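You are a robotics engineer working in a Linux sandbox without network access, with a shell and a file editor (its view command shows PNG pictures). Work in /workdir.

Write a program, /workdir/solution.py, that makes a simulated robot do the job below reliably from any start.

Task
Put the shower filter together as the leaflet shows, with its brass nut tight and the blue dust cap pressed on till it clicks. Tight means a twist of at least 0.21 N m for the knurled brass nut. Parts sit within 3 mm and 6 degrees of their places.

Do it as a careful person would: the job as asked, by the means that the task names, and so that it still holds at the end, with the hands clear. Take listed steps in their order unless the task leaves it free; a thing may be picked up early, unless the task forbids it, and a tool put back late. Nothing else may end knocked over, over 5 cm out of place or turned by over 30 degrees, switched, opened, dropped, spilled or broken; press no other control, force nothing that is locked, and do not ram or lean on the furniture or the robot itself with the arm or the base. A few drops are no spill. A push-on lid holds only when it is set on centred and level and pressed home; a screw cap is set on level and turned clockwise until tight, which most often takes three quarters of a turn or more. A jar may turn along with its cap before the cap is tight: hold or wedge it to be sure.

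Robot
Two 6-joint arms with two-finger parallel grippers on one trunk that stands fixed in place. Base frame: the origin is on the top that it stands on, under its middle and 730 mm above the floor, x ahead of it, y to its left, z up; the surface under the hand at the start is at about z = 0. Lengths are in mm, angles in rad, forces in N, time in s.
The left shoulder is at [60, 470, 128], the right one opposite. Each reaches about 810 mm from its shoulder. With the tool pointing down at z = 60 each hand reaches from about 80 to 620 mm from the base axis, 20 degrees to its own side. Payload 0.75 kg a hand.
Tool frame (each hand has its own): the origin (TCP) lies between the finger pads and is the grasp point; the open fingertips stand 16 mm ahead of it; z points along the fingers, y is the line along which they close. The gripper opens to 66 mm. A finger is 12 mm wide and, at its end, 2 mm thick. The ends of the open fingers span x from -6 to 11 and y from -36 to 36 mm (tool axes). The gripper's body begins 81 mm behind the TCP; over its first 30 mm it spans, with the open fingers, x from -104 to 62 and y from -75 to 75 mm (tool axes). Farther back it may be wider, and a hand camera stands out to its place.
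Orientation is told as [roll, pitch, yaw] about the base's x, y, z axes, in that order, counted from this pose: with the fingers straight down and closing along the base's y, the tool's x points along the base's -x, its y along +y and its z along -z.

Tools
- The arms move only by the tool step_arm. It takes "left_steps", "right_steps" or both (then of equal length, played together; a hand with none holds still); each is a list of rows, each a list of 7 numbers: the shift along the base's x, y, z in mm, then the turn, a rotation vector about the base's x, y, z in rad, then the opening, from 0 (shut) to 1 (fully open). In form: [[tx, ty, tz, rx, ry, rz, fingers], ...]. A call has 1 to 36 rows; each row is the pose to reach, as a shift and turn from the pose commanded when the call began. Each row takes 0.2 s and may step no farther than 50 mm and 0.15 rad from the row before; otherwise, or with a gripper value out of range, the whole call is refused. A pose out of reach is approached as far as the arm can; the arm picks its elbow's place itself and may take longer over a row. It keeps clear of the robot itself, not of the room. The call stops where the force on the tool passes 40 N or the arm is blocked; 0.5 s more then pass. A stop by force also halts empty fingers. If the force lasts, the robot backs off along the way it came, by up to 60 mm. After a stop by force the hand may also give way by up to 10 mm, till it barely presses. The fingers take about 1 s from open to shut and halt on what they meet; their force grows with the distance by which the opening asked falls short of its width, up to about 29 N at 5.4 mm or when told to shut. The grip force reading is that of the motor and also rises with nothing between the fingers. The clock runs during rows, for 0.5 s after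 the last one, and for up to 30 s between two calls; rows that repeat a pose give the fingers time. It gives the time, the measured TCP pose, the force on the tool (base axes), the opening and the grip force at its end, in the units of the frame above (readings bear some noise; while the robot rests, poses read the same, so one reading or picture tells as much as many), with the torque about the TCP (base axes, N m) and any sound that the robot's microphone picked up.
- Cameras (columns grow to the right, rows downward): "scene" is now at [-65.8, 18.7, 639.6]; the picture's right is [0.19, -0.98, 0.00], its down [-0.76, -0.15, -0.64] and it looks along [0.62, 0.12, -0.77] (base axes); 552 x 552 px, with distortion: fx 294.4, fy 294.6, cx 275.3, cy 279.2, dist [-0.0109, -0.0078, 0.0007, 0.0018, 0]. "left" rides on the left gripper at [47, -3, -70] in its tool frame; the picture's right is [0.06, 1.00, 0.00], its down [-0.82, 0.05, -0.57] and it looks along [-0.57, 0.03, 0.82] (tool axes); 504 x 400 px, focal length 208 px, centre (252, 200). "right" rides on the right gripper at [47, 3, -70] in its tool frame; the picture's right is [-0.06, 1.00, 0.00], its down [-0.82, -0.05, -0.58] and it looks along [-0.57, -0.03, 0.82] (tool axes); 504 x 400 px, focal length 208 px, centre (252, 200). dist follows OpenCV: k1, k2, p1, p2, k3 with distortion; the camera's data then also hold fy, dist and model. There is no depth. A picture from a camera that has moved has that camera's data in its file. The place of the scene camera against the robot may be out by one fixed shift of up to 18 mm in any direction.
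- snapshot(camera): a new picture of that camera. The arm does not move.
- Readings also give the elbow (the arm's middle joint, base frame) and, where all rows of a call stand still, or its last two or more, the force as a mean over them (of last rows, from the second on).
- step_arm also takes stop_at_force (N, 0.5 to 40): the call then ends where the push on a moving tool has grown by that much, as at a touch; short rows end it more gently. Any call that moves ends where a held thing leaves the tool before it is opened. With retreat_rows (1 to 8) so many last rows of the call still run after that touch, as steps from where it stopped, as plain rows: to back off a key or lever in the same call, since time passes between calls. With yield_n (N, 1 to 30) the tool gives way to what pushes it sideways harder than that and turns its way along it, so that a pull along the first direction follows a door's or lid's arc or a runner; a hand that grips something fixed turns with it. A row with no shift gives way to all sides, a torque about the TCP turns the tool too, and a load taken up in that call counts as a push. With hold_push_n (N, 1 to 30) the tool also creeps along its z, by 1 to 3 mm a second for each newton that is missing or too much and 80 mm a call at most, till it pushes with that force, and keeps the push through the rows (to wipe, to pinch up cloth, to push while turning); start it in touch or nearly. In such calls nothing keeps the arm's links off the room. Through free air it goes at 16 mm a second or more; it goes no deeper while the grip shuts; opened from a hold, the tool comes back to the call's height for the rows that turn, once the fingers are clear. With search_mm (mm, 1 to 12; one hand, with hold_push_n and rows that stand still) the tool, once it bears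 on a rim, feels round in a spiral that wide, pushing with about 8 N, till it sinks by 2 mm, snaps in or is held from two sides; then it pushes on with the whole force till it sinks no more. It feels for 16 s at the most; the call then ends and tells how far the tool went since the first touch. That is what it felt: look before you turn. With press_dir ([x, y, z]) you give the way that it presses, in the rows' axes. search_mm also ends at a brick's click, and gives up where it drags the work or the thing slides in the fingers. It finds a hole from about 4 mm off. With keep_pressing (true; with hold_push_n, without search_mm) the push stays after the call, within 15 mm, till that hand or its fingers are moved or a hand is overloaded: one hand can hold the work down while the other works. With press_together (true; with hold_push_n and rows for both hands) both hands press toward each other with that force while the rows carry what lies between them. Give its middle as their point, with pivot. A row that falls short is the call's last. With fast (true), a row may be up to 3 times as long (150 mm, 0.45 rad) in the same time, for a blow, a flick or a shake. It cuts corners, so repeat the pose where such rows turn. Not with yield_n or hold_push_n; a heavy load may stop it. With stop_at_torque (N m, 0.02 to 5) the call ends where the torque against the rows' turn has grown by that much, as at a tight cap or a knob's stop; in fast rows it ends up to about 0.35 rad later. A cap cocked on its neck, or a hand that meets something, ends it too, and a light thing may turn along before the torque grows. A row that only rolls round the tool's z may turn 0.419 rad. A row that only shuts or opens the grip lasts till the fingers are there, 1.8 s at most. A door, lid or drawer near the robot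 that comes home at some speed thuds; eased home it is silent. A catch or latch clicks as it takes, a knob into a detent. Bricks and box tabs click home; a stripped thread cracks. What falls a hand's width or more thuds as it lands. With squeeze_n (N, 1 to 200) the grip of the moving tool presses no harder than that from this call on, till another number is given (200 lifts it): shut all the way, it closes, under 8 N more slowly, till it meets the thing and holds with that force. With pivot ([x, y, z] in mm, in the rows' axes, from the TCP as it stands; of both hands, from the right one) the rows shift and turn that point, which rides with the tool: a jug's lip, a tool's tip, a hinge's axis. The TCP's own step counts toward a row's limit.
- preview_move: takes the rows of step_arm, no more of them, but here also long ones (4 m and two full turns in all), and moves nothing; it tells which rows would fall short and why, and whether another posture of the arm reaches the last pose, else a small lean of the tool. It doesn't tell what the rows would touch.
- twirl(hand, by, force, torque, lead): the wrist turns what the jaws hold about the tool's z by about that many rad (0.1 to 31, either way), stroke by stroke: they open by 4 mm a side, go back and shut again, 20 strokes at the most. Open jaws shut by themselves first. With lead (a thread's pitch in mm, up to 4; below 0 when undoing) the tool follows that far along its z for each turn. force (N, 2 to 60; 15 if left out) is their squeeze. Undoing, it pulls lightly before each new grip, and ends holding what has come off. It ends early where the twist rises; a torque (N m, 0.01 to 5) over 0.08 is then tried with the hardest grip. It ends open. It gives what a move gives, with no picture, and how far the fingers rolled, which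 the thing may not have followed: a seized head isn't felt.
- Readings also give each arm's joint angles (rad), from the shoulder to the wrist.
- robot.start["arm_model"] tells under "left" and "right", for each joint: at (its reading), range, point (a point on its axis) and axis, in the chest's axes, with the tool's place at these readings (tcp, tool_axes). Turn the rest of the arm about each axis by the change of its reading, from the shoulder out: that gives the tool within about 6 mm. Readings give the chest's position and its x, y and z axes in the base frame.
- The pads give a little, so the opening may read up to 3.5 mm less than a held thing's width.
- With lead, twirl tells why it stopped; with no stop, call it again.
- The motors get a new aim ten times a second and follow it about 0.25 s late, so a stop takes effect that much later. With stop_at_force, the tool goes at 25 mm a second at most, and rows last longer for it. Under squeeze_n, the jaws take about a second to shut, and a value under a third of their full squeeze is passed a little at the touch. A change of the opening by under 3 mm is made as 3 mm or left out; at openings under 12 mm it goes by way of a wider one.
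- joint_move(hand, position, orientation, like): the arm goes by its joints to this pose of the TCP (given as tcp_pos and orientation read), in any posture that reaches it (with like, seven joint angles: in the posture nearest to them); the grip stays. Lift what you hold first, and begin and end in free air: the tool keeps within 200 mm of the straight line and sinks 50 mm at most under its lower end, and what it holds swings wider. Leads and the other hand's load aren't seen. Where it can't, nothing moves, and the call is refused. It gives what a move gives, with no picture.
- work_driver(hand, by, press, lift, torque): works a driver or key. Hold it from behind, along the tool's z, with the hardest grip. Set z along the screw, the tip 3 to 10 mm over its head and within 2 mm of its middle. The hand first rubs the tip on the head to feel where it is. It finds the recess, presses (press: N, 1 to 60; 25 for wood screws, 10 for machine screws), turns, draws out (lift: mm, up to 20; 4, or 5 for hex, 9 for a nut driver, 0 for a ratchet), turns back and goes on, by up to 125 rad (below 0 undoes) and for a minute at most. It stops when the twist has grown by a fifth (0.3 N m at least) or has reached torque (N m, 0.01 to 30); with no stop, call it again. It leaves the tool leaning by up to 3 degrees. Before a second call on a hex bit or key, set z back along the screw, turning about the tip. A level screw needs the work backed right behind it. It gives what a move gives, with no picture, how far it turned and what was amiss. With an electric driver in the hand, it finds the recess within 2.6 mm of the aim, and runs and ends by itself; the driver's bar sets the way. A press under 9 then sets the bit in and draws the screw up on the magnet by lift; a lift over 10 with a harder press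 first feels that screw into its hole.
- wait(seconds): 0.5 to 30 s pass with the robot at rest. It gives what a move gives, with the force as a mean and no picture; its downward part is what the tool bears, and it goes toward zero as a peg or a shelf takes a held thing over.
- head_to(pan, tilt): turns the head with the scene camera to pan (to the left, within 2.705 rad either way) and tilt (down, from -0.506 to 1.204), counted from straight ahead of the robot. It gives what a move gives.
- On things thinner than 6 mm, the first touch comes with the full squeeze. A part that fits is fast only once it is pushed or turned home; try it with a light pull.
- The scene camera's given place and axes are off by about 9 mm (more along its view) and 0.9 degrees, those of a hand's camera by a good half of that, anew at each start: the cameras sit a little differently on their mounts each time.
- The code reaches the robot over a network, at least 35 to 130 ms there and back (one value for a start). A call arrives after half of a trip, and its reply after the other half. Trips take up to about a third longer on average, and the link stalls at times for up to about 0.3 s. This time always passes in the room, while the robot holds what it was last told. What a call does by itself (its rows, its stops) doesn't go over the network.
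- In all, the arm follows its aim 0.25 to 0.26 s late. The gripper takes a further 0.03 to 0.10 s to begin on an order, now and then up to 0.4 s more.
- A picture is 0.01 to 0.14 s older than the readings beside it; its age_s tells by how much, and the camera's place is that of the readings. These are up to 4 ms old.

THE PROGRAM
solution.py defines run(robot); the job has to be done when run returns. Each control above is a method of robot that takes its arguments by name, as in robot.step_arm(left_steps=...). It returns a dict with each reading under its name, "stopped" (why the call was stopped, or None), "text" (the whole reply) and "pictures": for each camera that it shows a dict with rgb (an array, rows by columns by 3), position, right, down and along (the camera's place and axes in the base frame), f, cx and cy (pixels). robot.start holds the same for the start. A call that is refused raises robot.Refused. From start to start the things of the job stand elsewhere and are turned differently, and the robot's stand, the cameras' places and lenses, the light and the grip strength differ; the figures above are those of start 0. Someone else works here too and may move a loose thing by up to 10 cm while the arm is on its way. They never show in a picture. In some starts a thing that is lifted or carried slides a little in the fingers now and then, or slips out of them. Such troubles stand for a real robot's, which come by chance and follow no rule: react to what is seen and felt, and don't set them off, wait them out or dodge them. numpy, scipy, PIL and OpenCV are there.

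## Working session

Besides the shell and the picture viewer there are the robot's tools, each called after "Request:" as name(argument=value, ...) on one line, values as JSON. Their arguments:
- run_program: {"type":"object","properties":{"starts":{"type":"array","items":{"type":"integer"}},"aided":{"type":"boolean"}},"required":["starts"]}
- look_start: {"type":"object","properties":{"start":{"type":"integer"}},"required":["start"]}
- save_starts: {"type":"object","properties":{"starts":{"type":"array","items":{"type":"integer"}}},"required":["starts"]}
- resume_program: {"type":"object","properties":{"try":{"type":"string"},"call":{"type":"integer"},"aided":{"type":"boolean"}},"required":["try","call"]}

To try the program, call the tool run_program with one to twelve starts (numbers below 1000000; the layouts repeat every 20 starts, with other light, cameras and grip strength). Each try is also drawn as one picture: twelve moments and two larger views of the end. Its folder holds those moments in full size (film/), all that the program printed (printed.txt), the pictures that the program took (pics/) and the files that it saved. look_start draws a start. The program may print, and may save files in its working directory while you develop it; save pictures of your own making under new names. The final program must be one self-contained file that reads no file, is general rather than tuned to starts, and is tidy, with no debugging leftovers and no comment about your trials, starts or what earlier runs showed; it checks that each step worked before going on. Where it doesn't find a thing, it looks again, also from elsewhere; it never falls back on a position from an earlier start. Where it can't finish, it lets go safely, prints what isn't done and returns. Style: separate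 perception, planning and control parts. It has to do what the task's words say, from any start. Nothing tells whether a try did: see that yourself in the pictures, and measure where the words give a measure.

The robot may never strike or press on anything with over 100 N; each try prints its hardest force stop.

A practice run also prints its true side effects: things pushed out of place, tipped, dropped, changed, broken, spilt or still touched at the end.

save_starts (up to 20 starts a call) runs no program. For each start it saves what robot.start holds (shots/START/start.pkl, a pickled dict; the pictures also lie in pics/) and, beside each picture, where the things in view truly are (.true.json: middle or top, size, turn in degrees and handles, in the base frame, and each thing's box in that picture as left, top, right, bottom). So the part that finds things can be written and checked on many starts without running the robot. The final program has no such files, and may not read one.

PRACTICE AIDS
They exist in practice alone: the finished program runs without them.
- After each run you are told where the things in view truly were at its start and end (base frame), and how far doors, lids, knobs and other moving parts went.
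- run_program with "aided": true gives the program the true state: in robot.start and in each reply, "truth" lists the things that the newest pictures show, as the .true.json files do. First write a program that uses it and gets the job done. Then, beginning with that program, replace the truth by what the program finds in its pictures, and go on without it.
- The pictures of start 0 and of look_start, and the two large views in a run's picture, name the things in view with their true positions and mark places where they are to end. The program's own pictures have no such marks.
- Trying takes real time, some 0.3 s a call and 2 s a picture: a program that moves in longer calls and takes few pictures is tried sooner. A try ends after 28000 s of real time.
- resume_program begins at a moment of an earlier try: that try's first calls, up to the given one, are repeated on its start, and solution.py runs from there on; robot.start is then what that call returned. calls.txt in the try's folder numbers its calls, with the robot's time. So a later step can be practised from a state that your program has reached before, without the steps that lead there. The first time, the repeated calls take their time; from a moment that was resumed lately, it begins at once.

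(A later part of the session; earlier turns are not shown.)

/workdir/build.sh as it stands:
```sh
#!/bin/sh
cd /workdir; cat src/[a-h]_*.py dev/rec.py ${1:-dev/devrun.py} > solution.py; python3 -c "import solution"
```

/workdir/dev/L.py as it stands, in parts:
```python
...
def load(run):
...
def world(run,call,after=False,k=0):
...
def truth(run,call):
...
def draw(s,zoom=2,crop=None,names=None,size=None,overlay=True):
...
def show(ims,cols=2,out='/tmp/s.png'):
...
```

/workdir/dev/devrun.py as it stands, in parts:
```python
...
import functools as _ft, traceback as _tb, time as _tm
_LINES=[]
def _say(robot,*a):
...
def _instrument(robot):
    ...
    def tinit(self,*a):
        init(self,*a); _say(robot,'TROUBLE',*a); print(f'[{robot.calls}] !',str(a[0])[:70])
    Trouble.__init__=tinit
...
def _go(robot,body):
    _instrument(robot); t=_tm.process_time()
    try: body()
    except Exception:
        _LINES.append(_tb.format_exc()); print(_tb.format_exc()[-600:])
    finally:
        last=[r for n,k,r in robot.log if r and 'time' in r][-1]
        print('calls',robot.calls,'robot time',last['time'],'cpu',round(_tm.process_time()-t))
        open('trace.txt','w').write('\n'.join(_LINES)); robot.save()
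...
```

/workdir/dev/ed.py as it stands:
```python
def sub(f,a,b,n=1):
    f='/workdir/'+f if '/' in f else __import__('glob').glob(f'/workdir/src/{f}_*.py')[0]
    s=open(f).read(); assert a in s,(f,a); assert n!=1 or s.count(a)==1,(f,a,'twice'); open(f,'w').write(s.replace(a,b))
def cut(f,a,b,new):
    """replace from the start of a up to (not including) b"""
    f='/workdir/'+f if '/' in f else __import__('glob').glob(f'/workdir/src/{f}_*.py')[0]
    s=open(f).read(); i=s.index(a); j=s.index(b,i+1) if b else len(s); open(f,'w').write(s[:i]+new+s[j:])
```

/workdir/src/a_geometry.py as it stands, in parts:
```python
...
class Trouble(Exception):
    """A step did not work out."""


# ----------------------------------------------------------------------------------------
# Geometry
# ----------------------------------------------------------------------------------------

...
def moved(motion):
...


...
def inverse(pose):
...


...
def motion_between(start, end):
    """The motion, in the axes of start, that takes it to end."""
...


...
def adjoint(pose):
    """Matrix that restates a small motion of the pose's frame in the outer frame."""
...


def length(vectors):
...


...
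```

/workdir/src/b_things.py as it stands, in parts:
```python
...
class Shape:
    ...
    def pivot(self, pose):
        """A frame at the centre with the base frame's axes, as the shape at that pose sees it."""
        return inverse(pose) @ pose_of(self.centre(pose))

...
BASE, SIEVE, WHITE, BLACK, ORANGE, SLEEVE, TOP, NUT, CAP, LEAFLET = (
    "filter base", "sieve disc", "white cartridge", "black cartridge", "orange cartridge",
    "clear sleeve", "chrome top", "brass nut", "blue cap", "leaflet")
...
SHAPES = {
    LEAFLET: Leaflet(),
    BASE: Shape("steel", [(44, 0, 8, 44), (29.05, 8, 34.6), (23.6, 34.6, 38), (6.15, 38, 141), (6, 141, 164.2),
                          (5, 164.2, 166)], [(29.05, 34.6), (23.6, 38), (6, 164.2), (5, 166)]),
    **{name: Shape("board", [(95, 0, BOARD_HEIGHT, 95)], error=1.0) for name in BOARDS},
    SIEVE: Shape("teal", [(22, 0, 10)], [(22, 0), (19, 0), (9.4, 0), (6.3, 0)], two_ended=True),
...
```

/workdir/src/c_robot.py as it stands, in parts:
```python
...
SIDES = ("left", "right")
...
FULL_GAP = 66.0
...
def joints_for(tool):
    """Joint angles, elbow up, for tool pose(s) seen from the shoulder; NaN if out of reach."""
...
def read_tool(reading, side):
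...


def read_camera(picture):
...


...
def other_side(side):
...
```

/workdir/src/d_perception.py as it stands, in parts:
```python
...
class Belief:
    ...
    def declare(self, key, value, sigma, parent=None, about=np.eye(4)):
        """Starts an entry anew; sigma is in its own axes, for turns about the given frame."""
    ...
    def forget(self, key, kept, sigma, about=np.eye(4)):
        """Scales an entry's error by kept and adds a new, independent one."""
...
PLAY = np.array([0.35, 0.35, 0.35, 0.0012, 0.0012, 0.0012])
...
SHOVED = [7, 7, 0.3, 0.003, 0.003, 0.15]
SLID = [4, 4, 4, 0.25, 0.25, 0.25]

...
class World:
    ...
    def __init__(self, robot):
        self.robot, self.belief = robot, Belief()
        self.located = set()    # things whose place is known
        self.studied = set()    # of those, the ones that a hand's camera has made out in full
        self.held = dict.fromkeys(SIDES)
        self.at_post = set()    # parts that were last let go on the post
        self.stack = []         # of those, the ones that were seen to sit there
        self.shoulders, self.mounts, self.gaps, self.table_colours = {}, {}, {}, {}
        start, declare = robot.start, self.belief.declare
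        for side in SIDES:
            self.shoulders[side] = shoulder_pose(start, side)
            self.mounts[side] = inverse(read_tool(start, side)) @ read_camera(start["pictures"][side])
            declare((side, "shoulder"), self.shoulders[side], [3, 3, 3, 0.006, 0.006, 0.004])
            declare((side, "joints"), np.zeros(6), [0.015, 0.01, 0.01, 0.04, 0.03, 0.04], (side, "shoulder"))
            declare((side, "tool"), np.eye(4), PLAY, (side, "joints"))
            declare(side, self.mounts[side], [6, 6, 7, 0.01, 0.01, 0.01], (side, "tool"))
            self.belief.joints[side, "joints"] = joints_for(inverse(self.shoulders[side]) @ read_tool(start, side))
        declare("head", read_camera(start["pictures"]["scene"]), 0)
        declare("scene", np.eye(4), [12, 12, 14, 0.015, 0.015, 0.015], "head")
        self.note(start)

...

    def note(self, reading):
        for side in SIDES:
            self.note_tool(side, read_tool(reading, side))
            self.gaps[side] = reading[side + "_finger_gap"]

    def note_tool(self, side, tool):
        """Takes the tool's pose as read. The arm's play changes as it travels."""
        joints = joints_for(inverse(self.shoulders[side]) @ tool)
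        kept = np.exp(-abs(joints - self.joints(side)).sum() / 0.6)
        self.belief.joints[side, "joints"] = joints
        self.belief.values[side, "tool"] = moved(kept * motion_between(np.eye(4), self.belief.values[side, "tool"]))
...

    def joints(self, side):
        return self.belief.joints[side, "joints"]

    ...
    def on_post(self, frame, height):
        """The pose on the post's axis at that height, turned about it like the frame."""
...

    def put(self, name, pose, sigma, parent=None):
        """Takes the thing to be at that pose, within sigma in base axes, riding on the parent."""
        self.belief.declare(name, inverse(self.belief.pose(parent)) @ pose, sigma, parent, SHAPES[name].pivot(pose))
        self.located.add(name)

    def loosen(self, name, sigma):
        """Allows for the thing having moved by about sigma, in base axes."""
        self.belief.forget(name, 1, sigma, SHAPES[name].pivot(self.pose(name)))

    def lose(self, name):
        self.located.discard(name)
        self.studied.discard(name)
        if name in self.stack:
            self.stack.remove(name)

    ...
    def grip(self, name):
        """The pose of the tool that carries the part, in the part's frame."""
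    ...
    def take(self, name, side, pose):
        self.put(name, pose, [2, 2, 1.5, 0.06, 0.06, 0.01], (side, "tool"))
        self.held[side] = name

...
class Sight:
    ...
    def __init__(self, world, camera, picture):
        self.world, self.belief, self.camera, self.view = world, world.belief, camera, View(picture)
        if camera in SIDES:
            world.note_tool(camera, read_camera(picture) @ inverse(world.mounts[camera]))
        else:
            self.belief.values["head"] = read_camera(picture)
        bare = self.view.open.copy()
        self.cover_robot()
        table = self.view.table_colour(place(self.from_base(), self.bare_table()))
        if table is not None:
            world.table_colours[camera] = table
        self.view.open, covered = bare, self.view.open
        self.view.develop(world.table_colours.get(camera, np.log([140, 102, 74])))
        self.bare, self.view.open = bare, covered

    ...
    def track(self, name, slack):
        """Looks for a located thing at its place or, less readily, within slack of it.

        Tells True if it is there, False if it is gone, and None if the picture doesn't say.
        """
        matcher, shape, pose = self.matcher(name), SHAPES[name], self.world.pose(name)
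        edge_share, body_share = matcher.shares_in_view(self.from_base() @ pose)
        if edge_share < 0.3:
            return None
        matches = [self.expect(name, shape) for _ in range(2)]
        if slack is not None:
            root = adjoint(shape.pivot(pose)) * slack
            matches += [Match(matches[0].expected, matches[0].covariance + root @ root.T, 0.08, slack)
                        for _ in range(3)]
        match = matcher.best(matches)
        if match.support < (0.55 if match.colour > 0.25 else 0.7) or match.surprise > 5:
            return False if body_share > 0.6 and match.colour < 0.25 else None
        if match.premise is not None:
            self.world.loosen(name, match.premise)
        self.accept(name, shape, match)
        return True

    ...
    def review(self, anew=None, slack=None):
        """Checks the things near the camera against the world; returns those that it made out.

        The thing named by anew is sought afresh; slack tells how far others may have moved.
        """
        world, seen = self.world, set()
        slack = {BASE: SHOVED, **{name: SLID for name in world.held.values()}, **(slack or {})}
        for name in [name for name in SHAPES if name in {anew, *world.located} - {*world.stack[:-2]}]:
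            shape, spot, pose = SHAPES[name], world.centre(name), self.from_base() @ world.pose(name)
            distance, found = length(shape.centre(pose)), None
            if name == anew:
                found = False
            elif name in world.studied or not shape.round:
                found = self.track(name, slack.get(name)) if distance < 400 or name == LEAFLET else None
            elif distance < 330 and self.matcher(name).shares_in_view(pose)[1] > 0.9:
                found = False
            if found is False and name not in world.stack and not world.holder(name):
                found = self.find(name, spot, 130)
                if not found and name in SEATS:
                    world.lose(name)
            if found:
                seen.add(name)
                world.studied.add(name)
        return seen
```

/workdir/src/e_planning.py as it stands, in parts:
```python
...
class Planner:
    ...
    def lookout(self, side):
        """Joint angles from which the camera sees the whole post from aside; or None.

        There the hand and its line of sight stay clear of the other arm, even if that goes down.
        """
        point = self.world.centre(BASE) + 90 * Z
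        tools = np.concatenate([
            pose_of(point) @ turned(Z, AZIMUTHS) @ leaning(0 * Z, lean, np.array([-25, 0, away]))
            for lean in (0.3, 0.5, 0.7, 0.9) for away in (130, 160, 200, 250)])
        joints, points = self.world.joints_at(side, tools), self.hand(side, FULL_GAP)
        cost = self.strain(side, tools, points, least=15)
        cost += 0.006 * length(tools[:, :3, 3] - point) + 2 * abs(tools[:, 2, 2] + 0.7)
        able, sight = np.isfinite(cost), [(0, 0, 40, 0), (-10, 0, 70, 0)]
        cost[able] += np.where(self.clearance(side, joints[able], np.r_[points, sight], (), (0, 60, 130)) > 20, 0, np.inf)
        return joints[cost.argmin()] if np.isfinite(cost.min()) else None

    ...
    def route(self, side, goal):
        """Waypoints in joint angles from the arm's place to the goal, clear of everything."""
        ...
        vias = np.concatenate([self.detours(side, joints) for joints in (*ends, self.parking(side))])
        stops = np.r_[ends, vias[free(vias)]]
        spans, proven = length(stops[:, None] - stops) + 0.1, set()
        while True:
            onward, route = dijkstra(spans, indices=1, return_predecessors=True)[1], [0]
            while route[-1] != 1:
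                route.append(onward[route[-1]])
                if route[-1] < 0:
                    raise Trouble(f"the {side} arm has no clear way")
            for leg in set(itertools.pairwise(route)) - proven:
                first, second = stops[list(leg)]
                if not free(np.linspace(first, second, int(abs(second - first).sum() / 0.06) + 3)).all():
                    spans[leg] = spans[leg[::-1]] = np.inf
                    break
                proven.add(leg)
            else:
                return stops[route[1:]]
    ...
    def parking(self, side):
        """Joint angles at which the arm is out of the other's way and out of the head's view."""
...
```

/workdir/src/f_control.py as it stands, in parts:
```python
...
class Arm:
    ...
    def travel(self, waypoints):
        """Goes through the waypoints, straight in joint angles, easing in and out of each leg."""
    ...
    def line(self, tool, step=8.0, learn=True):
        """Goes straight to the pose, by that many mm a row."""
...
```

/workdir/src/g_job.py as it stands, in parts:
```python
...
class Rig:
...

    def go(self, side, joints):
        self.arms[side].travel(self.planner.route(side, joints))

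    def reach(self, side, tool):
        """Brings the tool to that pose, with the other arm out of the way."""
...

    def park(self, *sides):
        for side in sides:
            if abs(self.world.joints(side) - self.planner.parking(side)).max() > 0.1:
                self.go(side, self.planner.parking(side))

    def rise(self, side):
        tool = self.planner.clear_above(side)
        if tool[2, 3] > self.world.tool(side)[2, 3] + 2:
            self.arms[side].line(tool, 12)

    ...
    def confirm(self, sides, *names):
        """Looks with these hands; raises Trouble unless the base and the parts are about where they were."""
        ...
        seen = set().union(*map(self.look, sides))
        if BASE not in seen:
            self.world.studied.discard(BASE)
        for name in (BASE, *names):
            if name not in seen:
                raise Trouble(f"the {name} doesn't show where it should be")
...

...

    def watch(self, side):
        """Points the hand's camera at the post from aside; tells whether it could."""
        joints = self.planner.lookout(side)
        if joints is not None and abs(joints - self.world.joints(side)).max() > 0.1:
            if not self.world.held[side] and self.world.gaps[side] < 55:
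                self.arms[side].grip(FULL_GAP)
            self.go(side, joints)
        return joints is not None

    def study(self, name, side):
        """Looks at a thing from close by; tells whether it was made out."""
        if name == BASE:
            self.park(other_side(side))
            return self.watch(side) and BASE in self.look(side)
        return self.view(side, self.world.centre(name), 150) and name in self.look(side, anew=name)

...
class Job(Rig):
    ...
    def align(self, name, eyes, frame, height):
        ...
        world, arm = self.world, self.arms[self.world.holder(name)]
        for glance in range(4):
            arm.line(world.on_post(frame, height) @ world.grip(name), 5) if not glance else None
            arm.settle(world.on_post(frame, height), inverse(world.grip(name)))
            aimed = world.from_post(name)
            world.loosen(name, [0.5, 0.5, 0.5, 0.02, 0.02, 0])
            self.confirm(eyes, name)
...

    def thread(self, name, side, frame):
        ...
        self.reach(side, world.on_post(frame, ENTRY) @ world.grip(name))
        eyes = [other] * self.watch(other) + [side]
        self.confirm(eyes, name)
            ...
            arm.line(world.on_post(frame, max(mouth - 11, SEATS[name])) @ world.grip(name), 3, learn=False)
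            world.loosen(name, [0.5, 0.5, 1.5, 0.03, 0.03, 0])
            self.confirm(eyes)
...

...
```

```bash
cd /workdir/dev && python3 - <<'EOF'
from ed import *
sub('a','''    """A step did not work out."""
''','''    """A step did not work out."""


class Blocked(Trouble):
    """An arm has no way to its goal."""
''')
sub('e','''raise Trouble(f"the {side} arm has no clear way")''','''raise Blocked(f"the {side} arm has no clear way")''')
sub('d','''        if camera in SIDES:
            world.note_tool(camera, read_camera(picture) @ inverse(world.mounts[camera]))
        else:
''','''        if camera == "scene":
''')
sub('d','self.shoulders, self.mounts, self.gaps, self.table_colours = {}, {}, {}, {}','self.shoulders, self.gaps, self.table_colours = {}, {}, {}')
sub('d','self.mounts[side] = inverse(','mount = inverse(')
sub('d','declare(side, self.mounts[side],','declare(side, mount,')
cut('d','    def note(self, reading):','    def joints(self, side):','''    def note(self, reading):
        """Takes in the arms' readings. An arm's play changes as it travels."""
        for side in SIDES:
            joints, play = joints_for(inverse(self.shoulders[side]) @ read_tool(reading, side)), (side, "tool")
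            kept = np.exp(-abs(joints - self.joints(side)).sum() / 0.6)
            self.belief.joints[side, "joints"], self.gaps[side] = joints, reading[side + "_finger_gap"]
            self.belief.values[play] = moved(kept * motion_between(np.eye(4), self.belief.values[play]))
            self.belief.forget(play, kept, PLAY * np.sqrt(1 - kept ** 2))

''')
cut('d','    def put(self, name','    def lose(','''    def put(self, name, pose, sigma, parent=None):
        """Takes the thing to be at that pose, riding on the parent, within sigma in the parent's axes."""
        pose = inverse(self.belief.pose(parent)) @ pose
        self.belief.declare(name, pose, sigma, parent, SHAPES[name].pivot(pose))
        self.located.add(name)

    def loosen(self, name, sigma):
        """Allows for the thing having moved by about sigma, in its parent's axes."""
        self.belief.forget(name, 1, sigma, SHAPES[name].pivot(self.belief.values[name]))

''')
sub('d','root = adjoint(shape.pivot(pose)) * slack','root = adjoint(shape.pivot(self.belief.values[name])) * slack')
sub('d','SLID = [4, 4, 4, 0.25, 0.25, 0.25]','GRIPPED = np.array([2, 1.2, 2, 0.04, 0.08, 0.04])\nSLID = [4, 0.5, 4, 0.03, 0.25, 0.03]')
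sub('d','self.put(name, pose, [2, 2, 1.5, 0.06, 0.06, 0.01], (side, "tool"))','self.put(name, pose, GRIPPED, (side, "tool"))')
sub('d','''slack = {BASE: SHOVED, **{name: SLID for name in world.held.values()}, **(slack or {})}''','''slack = {BASE: SHOVED, world.held[self.camera]: SLID, **(slack or {})}''')
sub('b','''"""A frame at the centre with the base frame's axes, as the shape at that pose sees it."""''','''"""A frame at the centre with the outer frame's axes, as the shape at that pose sees it."""''')
cut('g','    def park(self','    def rise(','''    def parked(self, side):
        return abs(self.world.joints(side) - self.planner.parking(side)).max() < 0.1

    def park(self, *sides):
        for side in itertools.filterfalse(self.parked, sides):
            try:
                self.go(side, self.planner.parking(side))
            except Blocked:
                for first in (other_side(side), side):
                    self.go(first, self.planner.parking(first))

''')
sub('g','''        if BASE not in seen:
            self.world.studied.discard(BASE)
        for name in (BASE, *names):
''','''        if not seen & {BASE, *self.world.stack}:
            self.world.studied.discard(BASE)
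            raise Trouble("the base doesn't show where it should be")
        for name in names:
''')
cut('g','    def watch(','    def study(','''    def watch(self, side):
        """Points the hand's camera at the post from aside; tells whether it could."""
        joints = self.planner.lookout(side)
        if joints is None:
            return False
        if not self.world.held[side] and self.world.gaps[side] < 55:
            self.arms[side].grip(FULL_GAP)
        try:
            self.go(side, joints)
        except Blocked:
            return False
        return True

''')
sub('g','''    def go(self, side, joints):
        self.arms[side].travel(self.planner.route(side, joints))
''','''    def go(self, side, joints):
        if not abs(joints - self.world.joints(side)).max() < 0.03:
            self.arms[side].travel(self.planner.route(side, joints))
''')
sub('e','''        able, sight = np.isfinite(cost)''','''        cost += np.minimum(np.nan_to_num(abs(joints - self.world.joints(side))).max(1), 0.4)
        able, sight = np.isfinite(cost)''')
sub('g','eyes = [other] * self.watch(other) + [side]','eyes = [side] + [other] * self.watch(other)')
sub('g','world.loosen(name, [0.5, 0.5, 0.5, 0.02, 0.02, 0])','world.loosen(name, 0.2 * GRIPPED)')
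sub('g','world.loosen(name, [0.5, 0.5, 1.5, 0.03, 0.03, 0])','world.loosen(name, 0.5 * GRIPPED)')
sub('g','''        for glance in range(4):
            arm.line(world.on_post(frame, height) @ world.grip(name), 5) if not glance else None
''','''        arm.line(world.on_post(frame, height) @ world.grip(name), 5)
        for _ in range(4):
''')
sub('dev/devrun.py',"init(self,*a); _say(robot,'TROUBLE',*a); print(f'[{robot.calls}] !',str(a[0])[:70])","init(self,*a); _say(robot,'TROUBLE',*a); _T.append(f'{robot.calls}:'+(str(a[0])[4:64] if a[0] not in _M else '\"')); _M[:]=a")
sub('dev/devrun.py',"_LINES=[]","_LINES=[];_T=[];_M=[]")
sub('dev/devrun.py',"        print('calls',robot.calls,'robot time',last['time'],'cpu',round(_tm.process_time()-t))","        print(*_T,'cpu',round(_tm.process_time()-t))")
EOF
cd .. && ./build.sh; cat > dev/tr.sh <<'EOF'
#!/bin/sh
grep -v '> \(align\|study\|release\|check\|fetch\|thread\|grip_nut\)\|study True' /workdir/runs/$1/trace.txt | cut -c1-${2:-150}
EOF
chmod +x dev/tr.sh
```

```text
(no output)
```

Request:
run_program(starts=[0,1,3,2], aided=true)

```text
start 0: the program ran to its end; ended at 998 s after 493 calls; force stops 0; side effects: none; picture: runs/022_start0/film.png
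truly, at the start (base frame, mm): filter base middle [277.0, 132.0, 83.0], turned -42.0 degrees; sieve disc middle [346.0, 417.0, 13.0], turned -20.0 degrees; white felt cartridge middle [252.0, 271.0, 12.0], turned 4.0 degrees; black carbon cartridge middle [304.0, 503.0, 20.0], turned 168.0 degrees; orange mineral cartridge middle [372.0, 339.0, 20.0], turned 165.0 degrees; clear filter sleeve middle [438.0, -222.0, 51.0], turned 45.0 degrees; chrome filter top middle [391.0, -18.0, 18.0], turned -18.0 degrees; knurled brass nut middle [259.0, -46.0, 14.0], turned -64.0 degrees; blue dust cap middle [318.0, -247.0, 8.0], turned -60.0 degrees; housing board middle [338.0, -113.0, 4.0], turned -81.0 degrees; cartridge board middle [324.0, 420.0, 4.0], turned -103.0 degrees; shower filter leaflet middle [586.0, 103.0, 133.0], turned -97.0 degrees
truly, at the end (base frame, mm): filter base middle [277.0, 132.0, 83.0], turned -42.0 degrees; sieve disc middle [275.0, 134.0, 44.0], turned -67.0 degrees; white felt cartridge middle [275.0, 134.0, 61.0], turned 2.0 degrees; black carbon cartridge middle [275.0, 134.0, 85.0], turned 109.0 degrees; orange mineral cartridge middle [275.0, 134.0, 109.0], turned 139.0 degrees; clear filter sleeve middle [275.0, 135.0, 81.0], turned -3.0 degrees; chrome filter top middle [274.0, 135.0, 132.0], turned -1.0 degrees; knurled brass nut middle [275.0, 134.0, 148.0], turned -113.0 degrees; blue dust cap middle [275.0, 134.0, 165.0], turned -152.0 degrees; cartridge board middle [324.0, 420.0, 4.0], turned -103.0 degrees; housing board middle [338.0, -113.0, 4.0], turned -81.0 degrees
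The nut is tight: 0.39 N m.
The cap has clicked home.
139:clear sleeve lies otherwise than it seemed 183:clear sleeve doesn't slide on cpu 87

start 1: the program ran to its end; ended at 975 s after 483 calls; force stops 0; side effects: none; picture: runs/022_start1/film.png
truly, at the start (base frame, mm): filter base middle [335.0, 15.0, 83.0], turned -131.0 degrees; sieve disc middle [343.0, 330.0, 13.0], turned -118.0 degrees; white felt cartridge middle [271.0, 177.0, 12.0], turned 13.0 degrees; black carbon cartridge middle [253.0, 369.0, 20.0], turned 173.0 degrees; orange mineral cartridge middle [398.0, 214.0, 20.0], turned 94.0 degrees; clear filter sleeve middle [333.0, -162.0, 55.0], turned 140.0 degrees; chrome filter top middle [430.0, -118.0, 14.0], turned 159.0 degrees; knurled brass nut middle [454.0, -213.0, 6.0], turned 124.0 degrees; blue dust cap middle [217.0, -249.0, 8.0], turned -94.0 degrees; housing board middle [335.0, -230.0, 4.0], turned -90.0 degrees; cartridge board middle [323.0, 298.0, 4.0], turned -96.0 degrees; shower filter leaflet middle [592.0, 74.0, 133.0], turned -90.0 degrees
truly, at the end (base frame, mm): filter base middle [335.0, 16.0, 83.0], turned -131.0 degrees; sieve disc middle [336.0, 18.0, 44.0], turned -136.0 degrees; white felt cartridge middle [336.0, 18.0, 61.0], turned 49.0 degrees; black carbon cartridge middle [337.0, 18.0, 85.0], turned -164.0 degrees; orange mineral cartridge middle [336.0, 18.0, 109.0], turned 82.0 degrees; clear filter sleeve middle [337.0, 18.0, 81.0], turned 138.0 degrees; chrome filter top middle [336.0, 18.0, 133.0], turned 123.0 degrees; knurled brass nut middle [338.0, 16.0, 167.0], turned -147.0 degrees; blue dust cap middle [217.0, -249.0, 8.0], turned -94.0 degrees; cartridge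 board middle [323.0, 298.0, 4.0], turned -96.0 degrees; housing board middle [335.0, -230.0, 4.0], turned -90.0 degrees
Gave up: neither hand can take the brass nut where it is. Not done: put the brass nut on; tighten the nut; put the blue cap on; press the cap home.
54:sieve disc doesn't slide on 77:white cartridge lies otherwise than it seemed 252:clear sleeve doesn't slide on 263:base doesn't show where it should be 277:" 291:" 322:clear sleeve doesn't slide on 338:base doesn't show where it should be 476:brass nut doesn't sit on its seat 480:her hand can take the brass nut where it is 481:" 482:" 482:" 482:" 482:" 482:" cpu 101

start 3: the program ran to its end; ended at 1460 s after 749 calls; force stops 0; side effects: none; picture: runs/022_start3/film.png
truly, at the start (base frame, mm): filter base middle [145.0, 7.0, 83.0], turned 121.0 degrees; sieve disc middle [216.0, 204.0, 13.0], turned 106.0 degrees; white felt cartridge middle [141.0, 208.0, 20.0], turned -32.0 degrees; black carbon cartridge middle [151.0, 330.0, 20.0], turned 68.0 degrees; orange mineral cartridge middle [338.0, 260.0, 18.0], turned -97.0 degrees; clear filter sleeve middle [343.0, -380.0, 51.0], turned 19.0 degrees; chrome filter top middle [310.0, -165.0, 14.0], turned 32.0 degrees; knurled brass nut middle [112.0, -181.0, 6.0], turned 19.0 degrees; blue dust cap middle [183.0, -410.0, 8.0], turned 24.0 degrees; shower filter leaflet middle [491.0, -9.0, 133.0], turned -97.0 degrees; housing board middle [235.0, -280.0, 4.0], turned -90.0 degrees; cartridge board middle [235.0, 240.0, 4.0], turned -90.0 degrees
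truly, at the end (base frame, mm): filter base middle [167.0, 5.0, 83.0], turned 100.0 degrees; white felt cartridge middle [168.0, 1.0, 61.0], turned -56.0 degrees; black carbon cartridge middle [168.0, 1.0, 85.0], turned 30.0 degrees; clear filter sleeve middle [168.0, 2.0, 81.0], turned 127.0 degrees; chrome filter top middle [168.0, 1.0, 132.0], turned -5.0 degrees; knurled brass nut middle [168.0, 2.0, 148.0], turned -24.0 degrees; blue dust cap middle [183.0, -410.0, 8.0], turned 24.0 degrees; housing board middle [235.0, -280.0, 4.0], turned -90.0 degrees; cartridge board middle [235.0, 240.0, 4.0], turned -90.0 degrees
Gave up: the left arm was stopped (stopped in row 5 (left hand): the held thing left the tool; the commanded pose is now the measured one). Not done: tighten the nut; put the blue cap on; press the cap home.
217:clear sleeve doesn't slide on 589:brass nut doesn't show where it should be 620:left arm was stopped (stopped in row 5 (left hand): the held 623:right arm was stopped (stopped in row 4 (right hand): the he 648:left arm was stopped (stopped in row 5 (left hand): the held 664:brass nut doesn't show where it should be 689:left arm was stopped (stopped in row 5 (left hand): the held 715:" 743:" cpu 107

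start 2: the program ran to its end; ended at 1017 s after 518 calls; force stops 0; side effects: sf cap is still touched; picture: runs/022_start2/film.png
truly, at the start (base frame, mm): filter base middle [376.0, 46.0, 83.0], turned 99.0 degrees; sieve disc middle [384.0, 391.0, 13.0], turned -148.0 degrees; white felt cartridge middle [269.0, 247.0, 20.0], turned -36.0 degrees; black carbon cartridge middle [257.0, 342.0, 20.0], turned -155.0 degrees; orange mineral cartridge middle [407.0, 234.0, 20.0], turned 37.0 degrees; clear filter sleeve middle [391.0, -401.0, 27.0], turned -174.0 degrees; chrome filter top middle [249.0, -191.0, 18.0], turned 9.0 degrees; knurled brass nut middle [363.0, -107.0, 6.0], turned 163.0 degrees; blue dust cap middle [194.0, -271.0, 8.0], turned -7.0 degrees; housing board middle [334.0, -250.0, 4.0], turned -87.0 degrees; cartridge board middle [332.0, 323.0, 4.0], turned -87.0 degrees; shower filter leaflet middle [616.0, 24.0, 133.0], turned -91.0 degrees
truly, at the end (base frame, mm): filter base middle [324.0, 92.0, 83.0], turned 115.0 degrees; sieve disc middle [325.0, 90.0, 44.0], turned 155.0 degrees; white felt cartridge middle [325.0, 90.0, 61.0], turned -37.0 degrees; black carbon cartridge middle [325.0, 90.0, 85.0], turned -161.0 degrees; orange mineral cartridge middle [326.0, 90.0, 109.0], turned 25.0 degrees; clear filter sleeve middle [325.0, 90.0, 81.0], turned 178.0 degrees; chrome filter top middle [326.0, 90.0, 132.0], turned -14.0 degrees; knurled brass nut middle [325.0, 89.0, 148.0], turned -171.0 degrees; blue dust cap middle [325.0, 91.0, 177.0], turned -139.0 degrees; cartridge board middle [332.0, 323.0, 4.0], turned -87.0 degrees; shower filter leaflet middle [616.0, 24.0, 133.0], turned -91.0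 degrees; housing board middle [334.0, -250.0, 4.0], turned -87.0 degrees
The nut is tight: 0.38 N m.
  r = _umath_linalg.det(a, signature=signature)
rm/_rotation.pyx", line 1159, in scipy.spatial.transform._rotation.Rotation.from_matrix
    u, s, vh = gufunc(a, signature=signature)
               ~~~~~~^^^^^^^^^^^^^^^^^^^^^^^^
    raise LinAlgError("SVD did not converge")
numpy.linalg.LinAlgError: SVD did not converge

58:sieve disc doesn't slide on 81:" 255:clear sleeve doesn't slide on cpu 92
```

```bash
cd /workdir; ls -l --time-style=full-iso runs/022_start*/printed.txt | awk '{print $7,$9}'; dev/tr.sh 022_start1 | sed -n 1,200p | grep -v '^\[[0-9]*\] > mount' | head -70
```

```text
15:57:39.658390466 runs/022_start0/printed.txt
15:36:23.626336645 runs/022_start1/printed.txt
15:55:28.426384931 runs/022_start2/printed.txt
16:29:43.174471597 runs/022_start3/printed.txt
[30]    fetch left 42.8 lean 12 grip [-0.2 -0.2 18.2]
[51]    align ['left', 'right'] [ 0.8  0.5  1.3 -0.9  0.3 -1. ]
[54] TROUBLE the sieve disc doesn't slide on
[66]    align ['left', 'right'] [-0.1 -0.2  0.5 -0.4 -0.1 -1.1]
[69]    release_height 33 entered [  0.8   0.9 153.2]
[73]    check_seat sieve disc [0.4 0.1 0.8]
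[77] TROUBLE the white cartridge lies otherwise than it seemed
[87]    fetch left 42.1 lean 12 grip [ 0.2  0.  20.8]
[106]    align ['left', 'right'] [-1.2  0.3 -2.1  0.  -0.4 -0.2]
[109]    release_height 21 entered [  0.8   2.  152.5]
[113]    check_seat white cartridge [-0.1  0.6  0.7]
[126]    fetch left 42.1 lean 13 grip [-0.1  0.1 21.4]
[143]    align ['left', 'right'] [-0.2 -0.4 -0.6 -0.  -0.5 -0.2]
[146]    release_height 0 entered [  0.1   0.8 156.4]
[150]    check_seat black cartridge [-0.3  0.1  0.5]
[164]    fetch left 42.1 lean 12 grip [ 0.7 -0.1 20.8]
[180]    align ['left', 'right'] [ 0.   0.  -0.9 -0.   0.6 -0.1]
[183]    release_height 0 entered [ -0.3  -0.7 153. ]
[187]    check_seat orange cartridge [ 0.2 -0.   0.3]
[201]    fetch right 55.4 lean 22 grip [-1.5  0.2 90.4]
[230]    align ['right', 'left'] [-0.3 -0.  -0.2 -0.3  0.4  0.9]
[249]    align ['right', 'left'] [-0.9  0.1 -0.7 -0.3 -0.2 -0.4]
[252] TROUBLE the clear sleeve doesn't slide on
[263] TROUBLE the base doesn't show where it should be
[277] TROUBLE the base doesn't show where it should be
[291] TROUBLE the base doesn't show where it should be
[294]    study False
[297]    study False
[319]    align ['right', 'left'] [ 0.9  1.4 -1.  -1.2 -0.3 -1.6]
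[322] TROUBLE the clear sleeve doesn't slide on
[338] TROUBLE the base doesn't show where it should be
[341]    study False
[344]    study False
[370]    align ['right', 'left'] [ 0.2 -0.3 -0.1 -0.5  0.1 -1. ]
[388]    align ['right', 'left'] [-0.3  0.1  0.  -0.1 -0.3 -0. ]
[391]    release_height 0 entered [-1.2 -0.5 35.5]
[394]    check_seat clear sleeve [-0.  -0.3 -1.4]
[408]    fetch right 56.9 lean 12 grip [-0.4  0.1 15.5]
[417]    align ['right', 'left'] [ 0.2  0.  -0.8  0.1  0.2  0.1]
[420]    release_height 0 entered [  0.8  -0.2 148.4]
[424]    check_seat chrome top [-0.  -0.2 -1.5]
[437]    fetch right 28.4 lean 10 grip [ 0.8  0.3 20.2]
[464]    align ['right', 'left'] [ 0.2 -0.7  5.   1.3 -1.   1.6]
[467]    release_height 0 entered [  1.1  -2.  163.8]
[476] TROUBLE the brass nut doesn't sit on its seat
[480] TROUBLE neither hand can take the brass nut where it is
[481] TROUBLE neither hand can take the brass nut where it is
[482] TROUBLE neither hand can take the brass nut where it is
[482] TROUBLE neither hand can take the brass nut where it is
[482] TROUBLE neither hand can take the brass nut where it is
[482] TROUBLE neither hand can take the brass nut where it is
[482] TROUBLE neither hand can take the brass nut where it is
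```

```bash
cd /workdir; dev/tr.sh 022_start3 190 | sed -n '/> tighten/,$p' | head -48; echo; dev/tr.sh 022_start2 | tail -42 | head -30
```

```text
[363] > tighten
[363] > hold_base right
[372]    press 15 [-4.1, -5.9, 17.0] 
[385]    grip_nut 9.8 28.5 19.8 0.04
[393]    grip_nut 9.1 28.1 19.9 0.09
[405]    grip_nut 8.6 29.2 19.6 0.11
[417]    grip_nut 8.1 28.9 21.5 0.09
[425]    grip_nut 7.6 28.1 20.2 0.09
[434]    grip_nut 7.0 29.2 21.3 0.11
[446]    grip_nut 6.4 28.9 19.3 0.07
[458]    grip_nut 5.8 28.1 20.7 0.06
[466]    grip_nut 5.3 29.2 20.9 0.08
[475]    grip_nut 4.6 29.2 20.7 0.06
[487]    grip_nut 4.1 28.9 19.0 0.07
[495]    grip_nut 3.7 28.1 19.9 0.07
[507]    grip_nut 3.1 29.2 21.1 0.03
[517]    grip_nut 2.5 28.9 19.4 0.08
[525]    grip_nut 1.9 28.1 19.4 0.04 0.05 0.06 0.05 -0.02 0.06 0.04 0.08 0.09
[545]    grip_nut 1.2 28.9 21.0 0.06 -0.01 0.05 0.07 0.04 0.07 0.04 0.10 0.11
[561]    grip_nut 0.8 29.2 21.9 0.04 0.05 0.01 0.05 0.08 0.05 0.08 0.03 0.02
[577]    grip_nut 0.3 29.2 20.6 0.03 0.06 0.08 0.05 0.05 0.10 0.02 0.06 0.05
[589] TROUBLE the brass nut doesn't show where it should be
[591] > tighten
[591] > hold_base right
[599]    press 15 [-4.1, -6.3, 17.4] 
[611]    grip_nut 0.0 28.9 21.8 0.08 -0.02 0.18 0.19 0.11 0.18 0.12 0.00
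[620] TROUBLE the left arm was stopped (stopped in row 5 (left hand): the held thing left the tool; the commanded pose is now the measured one)
[623] TROUBLE the right arm was stopped (stopped in row 4 (right hand): the held thing left the tool; the commanded pose is now the measured one)
[624] > tighten
[624] > hold_base right
[632]    press 15 [-4.7, -4.3, 19.0] 
[643]    grip_nut 0.0 28.5 19.9 0.11 0.13 0.02 0.03
[648] TROUBLE the left arm was stopped (stopped in row 5 (left hand): the held thing left the tool; the commanded pose is now the measured one)
[651] > tighten
[651] > hold_base right
[659]    press 15 [-5.2, -6.2, 20.5] 
[664] TROUBLE the brass nut doesn't show where it should be
[666] > tighten
[666] > hold_base right
[674]    press 15 [-4.6, -4.3, 15.7] 
[683]    grip_nut 0.0 28.1 21.2 0.22 0.13 -0.13 -0.03 0.07
[689] TROUBLE the left arm was stopped (stopped in row 5 (left hand): the held thing left the tool; the commanded pose is now the measured one)
[692] > tighten
[692] > hold_base right
[701]    press 15 [-4.7, -5.7, 20.0] 
[710]    grip_nut 0.0 28.1 19.9 0.29 0.10 -0.03 0.03
[715] TROUBLE the left arm was stopped (stopped in row 5 (left hand): the held thing left the tool; the commanded pose is now the measured one)
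[718] > tighten

  File "solution.py", line 2077, in <lambda>
    _go(robot,lambda:_run(robot))
                     ~~~~^^^^^^^
  File "solution.py", line 1971, in run
    job.run()
    ~~~~~~~^^
  File "solution.py", line 1758, in run
    self.persist(self.steps[0][1])
    ~~~~~~~~~~~~^^^^^^^^^^^^^^^^^^
  File "solution.py", line 1766, in persist
    return step()
  File "solution.py", line 2044, in g
    r=f(self,*a,**k)
  File "solution.py", line 1826, in mount
    self.thread(name, side, frame)
    ~~~~~~~~~~~^^^^^^^^^^^^^^^^^^^
  File "solution.py", line 2044, in g
    r=f(self,*a,**k)
  File "solution.py", line 1851, in thread
    self.align(name, eyes, frame, mouth + 3)
    ~~~~~~~~~~^^^^^^^^^^^^^^^^^^^^^^^^^^^^^^
  File "solution.py", line 2044, in g
    r=f(self,*a,**k)
  File "solution.py", line 1836, in align
    arm.settle(world.on_post(frame, height), inverse(world.grip(name)))
    ~~~~~~~~~~^^^^^^^^^^^^^^^^^^^^^^^^^^^^^^^^^^^^^^^^^^^^^^^^^^^^^^^^^
  File "solution.py", line 1588, in settle
    self.follow([self.joints + step * min(1, 0.06 / abs(step).max())])
    ~~~~~~~~~~~^^^^^^^^^^^^^^^^^^^^^^^^^^^^^^^^^^^^^^^^^^^^^^^^^^^^^^^
  File "solution.py", line 1546, in follow
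```

```bash
cd /workdir; dev/tr.sh 022_start2 | grep -v '^ \|> mount' | cut -c1-120 | head -70; cd dev; python3 -c "
from L import *
r='022_start2';C,Sg=load(r);last=None
for k in sorted(C):
    t=truth(r,k).get('filter base')
    if t and (last is None or length(np.subtract(t['centre'],last[0]))>2.5 or abs(t['yaw']-last[1])>3): print(k,t['centre'],t['yaw'],t.get('tilt'));last=t['centre'],t['yaw']
for k in sorted(C)[-8:]:
    n,kw,rep=C[k]
    if n=='step_arm':
        s='left' if 'left_steps' in kw else 'right';print(k,s,len(kw[s+'_steps']),rep[s+'_tcp_pos'],rep[s+'_joint angles'],rep[s+'_force'],rep['stopped'])
    else: print(k,kw,Sg[k][0][4])
"
```

```text
[5]    study False
[8]    study False
[38]    fetch left 42.9 lean 1 grip [ 2.2 -0.1 17.5]
[55]    align ['left', 'right'] [ 0.2 -0.   0.3 -0.2  0.4  0.3]
[58] TROUBLE the sieve disc doesn't slide on
[78]    align ['left', 'right'] [ 0.2 -0.1 -0.1 -0.9  0.2  0. ]
[81] TROUBLE the sieve disc doesn't slide on
[90]    align ['left', 'right'] [-0.  -0.2  0.5 -0.3 -0.  -0.2]
[93]    release_height 36 entered [  0.1   0.2 156.7]
[97]    check_seat sieve disc [ 0.7 -0.1 -1.8]
[111]    fetch left 42.1 lean 1 grip [ 2.7 -0.1 20.7]
[128]    align ['left', 'right'] [ 0.5 -0.3  0.9  0.1  0.2 -0.3]
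[131]    release_height 24 entered [ -0.7  -0.4 154.9]
[135]    check_seat white cartridge [ 0.   0.2 -0.1]
[146]    fetch left 41.6 lean 1 grip [ 1.9 -0.1 22. ]
[161]    align ['left', 'right'] [ 0.1  0.2  0.4 -0.1  1.4  0.2]
[164]    release_height 0 entered [  0.3   0.6 152.6]
[168]    check_seat black cartridge [ 0.7 -0.1 -1.6]
[180]    fetch left 41.9 lean 3 grip [ 3.4  0.2 19.5]
[202]    align ['left', 'right'] [-0.1  0.4  1.  -0.3 -0.1  0.4]
[205]    release_height 0 entered [ -0.3   0.9 153. ]
[209]    check_seat orange cartridge [ 0.7 -0.2 -0.9]
[220]    fetch right 54.6 lean 42 grip [-5.2 -0.1 73.4]
[240]    align ['right', 'left'] [-0.1  0.3 -0.8 -0.4  0.3  0.1]
[252]    align ['right', 'left'] [ 0.2 -0.3 -0.2  0.3 -0.2 -0.2]
[255] TROUBLE the clear sleeve doesn't slide on
[272]    align ['right', 'left'] [-0.1 -0.2 -0.5 -0.3  0.1  0.8]
[281]    align ['right', 'left'] [ 0.   0.1 -0.4 -0.2  0.3 -0.1]
[284]    release_height 0 entered [-0.3 -1.7 35.1]
[287]    check_seat clear sleeve [-0.7 -0.7 -0.9]
[299]    fetch right 56.9 lean 22 grip [-2.6 -0.2 22. ]
[314]    align ['right', 'left'] [-0.2 -0.1 -0.7 -0.1  0.1 -0.2]
[317]    release_height 0 entered [ -0.6   1.2 151.4]
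[321]    check_seat chrome top [ 0.6 -0.1 -0.2]
[336]    fetch left 29.1 lean 32 grip [-4.6 -0.3 21.4]
[349]    align ['left', 'right'] [-0.2  0.4  0.3  0.1 -0.   0.7]
[352]    release_height 0 entered [  0.   -0.7 155.3]
[357]    check_seat brass nut [-0.1  0.  -0.4]
[357] > tighten
[357] > hold_base right
[369]    press 15 [-4.2, -11.0, 17.5] 
[378]    grip_nut 8.6 28.1 20.1 0.05
[386]    grip_nut 7.7 29.1 20.1 0.05
[398]    grip_nut 6.3 29.1 21.1 0.07
[405]    grip_nut 5.0 29.1 19.4 0.09
[413]    grip_nut 3.6 27.8 19.8 0.12
[425]    grip_nut 2.8 28.9 19.9 0.07
[432]    grip_nut 0.6 29.1 19.5 0.03 0.02 -0.01 0.03 0.02 0.03 0.00 0.06 0.01 0.05 0.04 0.03 0.04 0.02 0.09 0.08 0.07 0.
[461]    grip_nut 0.1 28.9 21.3 0.04 0.04 0.02 0.04 0.04 0.01 0.00 -0.05 0.03 0.03 0.05 0.04 0.01 0.00 0.05 0.06 0.05 0.
[488]    grip_nut 0.0 28.9 19.3 0.06 0.05 0.01 0.04 0.05 0.05 0.13 0.38
[511]    fetch right 18.7 lean 34 grip [ 8.7 -0.1 20.6]
Traceback (most recent call last):
numpy.linalg.LinAlgError: SVD did not converge
0 [376.0, 46.0, 83.0] 99.0 0
4 [322.0, 77.0, 83.0] 100.0 0
379 [321.0, 80.0, 83.0] 102.0 0
399 [322.0, 83.0, 83.0] 106.0 0
414 [322.0, 87.0, 83.0] 110.0 0
426 [322.0, 90.0, 83.0] 113.0 1
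481 [323.0, 93.0, 83.0] 116.0 0
511 {'camera': 'right'} {'blue cap'}
512 right 35 [321.5, 87.4, 203.2] [1.037, 0.618, 0.0, 0.843, 0.323, 1.194, 2.442] [-6.6, -10.7, -4.6] None
513 left 2 [289.5, 482.9, 247.4] [-0.066, -0.424, 0.0, 1.923, 0.012, 1.644, -0.07] [-1.1, -0.4, -0.4] None
514 left 20 [278.2, 182.0, 172.2] [0.834, -0.333, 0.0, 2.251, 0.286, 0.592, -0.421] [-0.1, -2.7, -2.6] None
515 {'camera': 'right'} {'chrome top', 'other board', 'blue cap'}
516 {'camera': 'left'} {'filter base', 'brass nut', 'chrome top', 'leaflet'}
517 right 8 [324.0, 89.6, 191.9] [1.082, 0.923, 0.0, 0.248, 0.15, 1.625, 2.571] [-2.4, -5.9, -2.0] None
518 right 4 [323.3, 91.6, 187.0] [1.082, 0.946, 0.0, 0.222, 0.157, 1.635, 2.571] [-1.9, -3.3, 0.2] None
```

```bash
cd /workdir/dev; python3 -c "
from L import *
r='022_start3';C,Sg=load(r);last=None
for k in sorted(C):
    t=truth(r,k).get('filter base');u=truth(r,k).get('knurled brass nut',{})
    if t and k>363 and(last is None or length(np.subtract(t['centre'],last[0]))>2.5 or abs(t['yaw']-last[1])>3): print(k,t['centre'],t['yaw'],t.get('tilt'),u.get('centre'),u.get('yaw'));last=t['centre'],t['yaw']
for k in [*range(370,374),*range(606,624)]:
    n,kw,rep=C[k]
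    if n=='step_arm':
        s='left' if 'left_steps' in kw else 'right';print(k,s[0],len(kw[s+'_steps']),rep['left_tcp_pos'],rep['left_joint angles'][-1],rep['left_finger_gap'],rep['left_force'],rep['left_torque'],'|',rep['right_tcp_pos'],rep['right_force'],rep.get('right_still pressing with'))
    else: print(k,kw,Sg[k][0][4])
ks=[k for k in Sg if k>373]
print(ks)
show([draw(sight(r,k,1),1) for k in (ks[0],589,ks[ks.index(589)+1],ks[ks.index(589)+3],664,ks[-1])],3)
"
```

```text
364 [145.0, 7.0, 83.0] 121.0 0 [147.0, 4.0, 158.0] 12.0
386 [148.0, 6.0, 83.0] 117.0 1 [149.0, 3.0, 158.0] -109.0
435 [150.0, 8.0, 83.0] 117.0 0 [152.0, 5.0, 155.0] 13.0
617 [159.0, 7.0, 83.0] 109.0 0 [160.0, 3.0, 148.0] -2.0
618 [162.0, 5.0, 84.0] 106.0 1 [163.0, 1.0, 149.0] -9.0
620 [163.0, 1.0, 85.0] 106.0 3 [164.0, -5.0, 150.0] -9.0
622 [162.0, 5.0, 83.0] 105.0 0 [163.0, 2.0, 148.0] -10.0
648 [164.0, 2.0, 85.0] 105.0 2 [165.0, -3.0, 149.0] -10.0
649 [163.0, 5.0, 83.0] 105.0 0 [164.0, 2.0, 148.0] -11.0
688 [165.0, 1.0, 85.0] 104.0 3 [167.0, -6.0, 150.0] -15.0
691 [165.0, 5.0, 83.0] 103.0 0 [166.0, 2.0, 148.0] -15.0
715 [166.0, 2.0, 85.0] 102.0 3 [167.0, -4.0, 150.0] -19.0
716 [165.0, 6.0, 83.0] 102.0 0 [166.0, 3.0, 148.0] -19.0
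742 [167.0, 3.0, 84.0] 100.0 1 [168.0, -1.0, 149.0] -24.0
370 r 4 [287.9, 484.8, 251.7] -0.066 58.9 [0.6, -0.1, 0.8] [-0.03, 0.09, -0.04] | [172.6, -24.8, 31.9] [-0.9, -2.6, 0.6] None
371 r 6 [287.8, 484.7, 251.7] -0.066 58.9 [1.2, -0.4, 1.3] [-0.03, 0.09, -0.05] | [171.6, -23.1, 31.6] [-2.2, -3.0, 2.8] None
372 r 12 [287.8, 484.7, 251.6] -0.066 58.9 [0.3, -0.4, 1.5] [-0.04, 0.07, -0.05] | [171.8, -17.3, 31.3] [-4.1, -5.9, 17.0] 15
373 l 2 [287.8, 484.7, 251.7] -0.066 41.7 [-0.3, -0.5, -0.9] [0.0, -0.19, 0.02] | [171.8, -17.3, 31.3] [-3.4, -5.8, 17.1] 15
606 l 4 [152.2, 8.9, 159.8] 2.314 42.1 [0.3, -3.5, 1.2] [0.15, 0.11, 0.01] | [177.5, -16.3, 31.1] [-3.9, -3.8, 17.3] 15
607 l 4 [152.2, 8.8, 159.9] 2.314 42.1 [0.7, -2.3, 1.3] [0.17, 0.11, -0.01] | [177.5, -16.3, 31.1] [-2.9, -4.8, 17.2] 15
608 l 4 [151.8, 9.0, 159.9] 2.316 42.1 [0.3, -2.2, 1.1] [0.12, 0.08, 0.03] | [177.5, -16.3, 31.1] [-2.8, -4.0, 17.1] 15
609 l 4 [152.5, 7.0, 159.8] 2.316 42.1 [1.2, -3.8, -0.7] [-0.29, 0.01, 0.01] | [177.5, -16.3, 31.1] [-2.2, -4.6, 17.2] 15
610 l 4 [152.0, 8.4, 159.8] 2.309 42.1 [-1.1, 3.4, -1.3] [-0.05, -0.08, 0.01] | [177.5, -16.3, 31.1] [-2.1, -3.9, 17.5] 15
611 l 2 [152.3, 8.1, 159.9] 2.309 28.9 [-0.2, 1.8, 0.6] [-0.06, -0.22, 0.02] | [177.6, -16.2, 31.1] [-2.5, -3.7, 17.0] 15
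612 l 5 [152.2, 8.2, 159.8] 2.054 28.9 [-0.5, 0.4, -0.3] [-0.1, -0.03, 0.08] | [177.6, -16.2, 31.1] [-3.4, -3.6, 17.8] 15
613 l 5 [151.8, 8.1, 159.8] 1.798 28.9 [-0.2, -0.2, 1.9] [-0.16, -0.02, -0.02] | [177.6, -16.2, 31.1] [-3.3, -3.9, 17.7] 15
614 l 5 [150.4, 8.1, 159.2] 1.562 28.1 [2.3, -9.4, 7.6] [0.35, 0.07, 0.18] | [177.6, -16.2, 31.1] [-2.0, -3.3, 16.9] 15
615 l 5 [148.8, 7.9, 158.9] 1.311 28.1 [1.6, -10.4, 9.0] [0.45, 0.07, 0.19] | [177.7, -16.1, 31.1] [-1.9, -3.2, 17.5] 15
616 l 5 [146.9, 8.8, 159.8] 1.056 26.1 [0.5, -4.4, 5.4] [0.22, -0.01, 0.11] | [177.6, -16.0, 31.5] [-2.6, -5.2, 17.3] 15
617 l 5 [151.1, 10.0, 159.8] 0.808 25.0 [2.7, -1.8, 2.4] [0.04, 0.03, 0.18] | [179.3, -15.9, 31.1] [-0.7, -2.2, 15.4] 15
618 l 5 [154.6, 11.6, 159.6] 0.55 21.4 [3.6, -8.7, 8.3] [0.2, 0.01, 0.12] | [180.8, -15.4, 31.1] [-0.1, -5.2, 19.7] 15
619 l 5 [156.5, 13.3, 161.0] 0.29 15.2 [2.8, -5.5, 9.6] [0.35, 0.03, 0.0] | [180.7, -15.1, 31.6] [0.8, -1.5, 17.2] 15
620 l 5 [161.4, 16.0, 161.9] 0.042 0.0 [1.2, -3.4, 4.6] [-0.03, 0.06, 0.02] | [180.7, -15.6, 32.3] [-0.1, -1.9, 15.3] 15
621 l 2 [165.9, 17.4, 161.8] 0.042 13.7 [4.0, -2.6, 3.9] [-0.04, 0.02, -0.03] | [180.7, -15.6, 32.2] [-0.4, -4.6, 18.1] 15
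622 l 6 [164.7, 16.9, 198.7] 0.04 14.0 [-0.9, 1.1, -4.0] [-0.2, -0.14, 0.0] | [181.1, -15.4, 31.0] [0.0, -3.8, 16.9] 15
623 r 6 [165.0, 16.6, 199.1] 0.04 14.0 [1.9, -7.4, 3.6] [0.3, 0.11, -0.01] | [182.0, -19.9, 48.4] [0.9, -1.4, -1.8] None
[375, 377, 389, 397, 409, 421, 429, 438, 450, 462, 470, 479, 491, 499, 511, 521, 537, 557, 573, 589, 595, 602, 604, 628, 635, 637, 655, 662, 664, 670, 677, 679, 696, 704, 706, 722, 729, 731]
```

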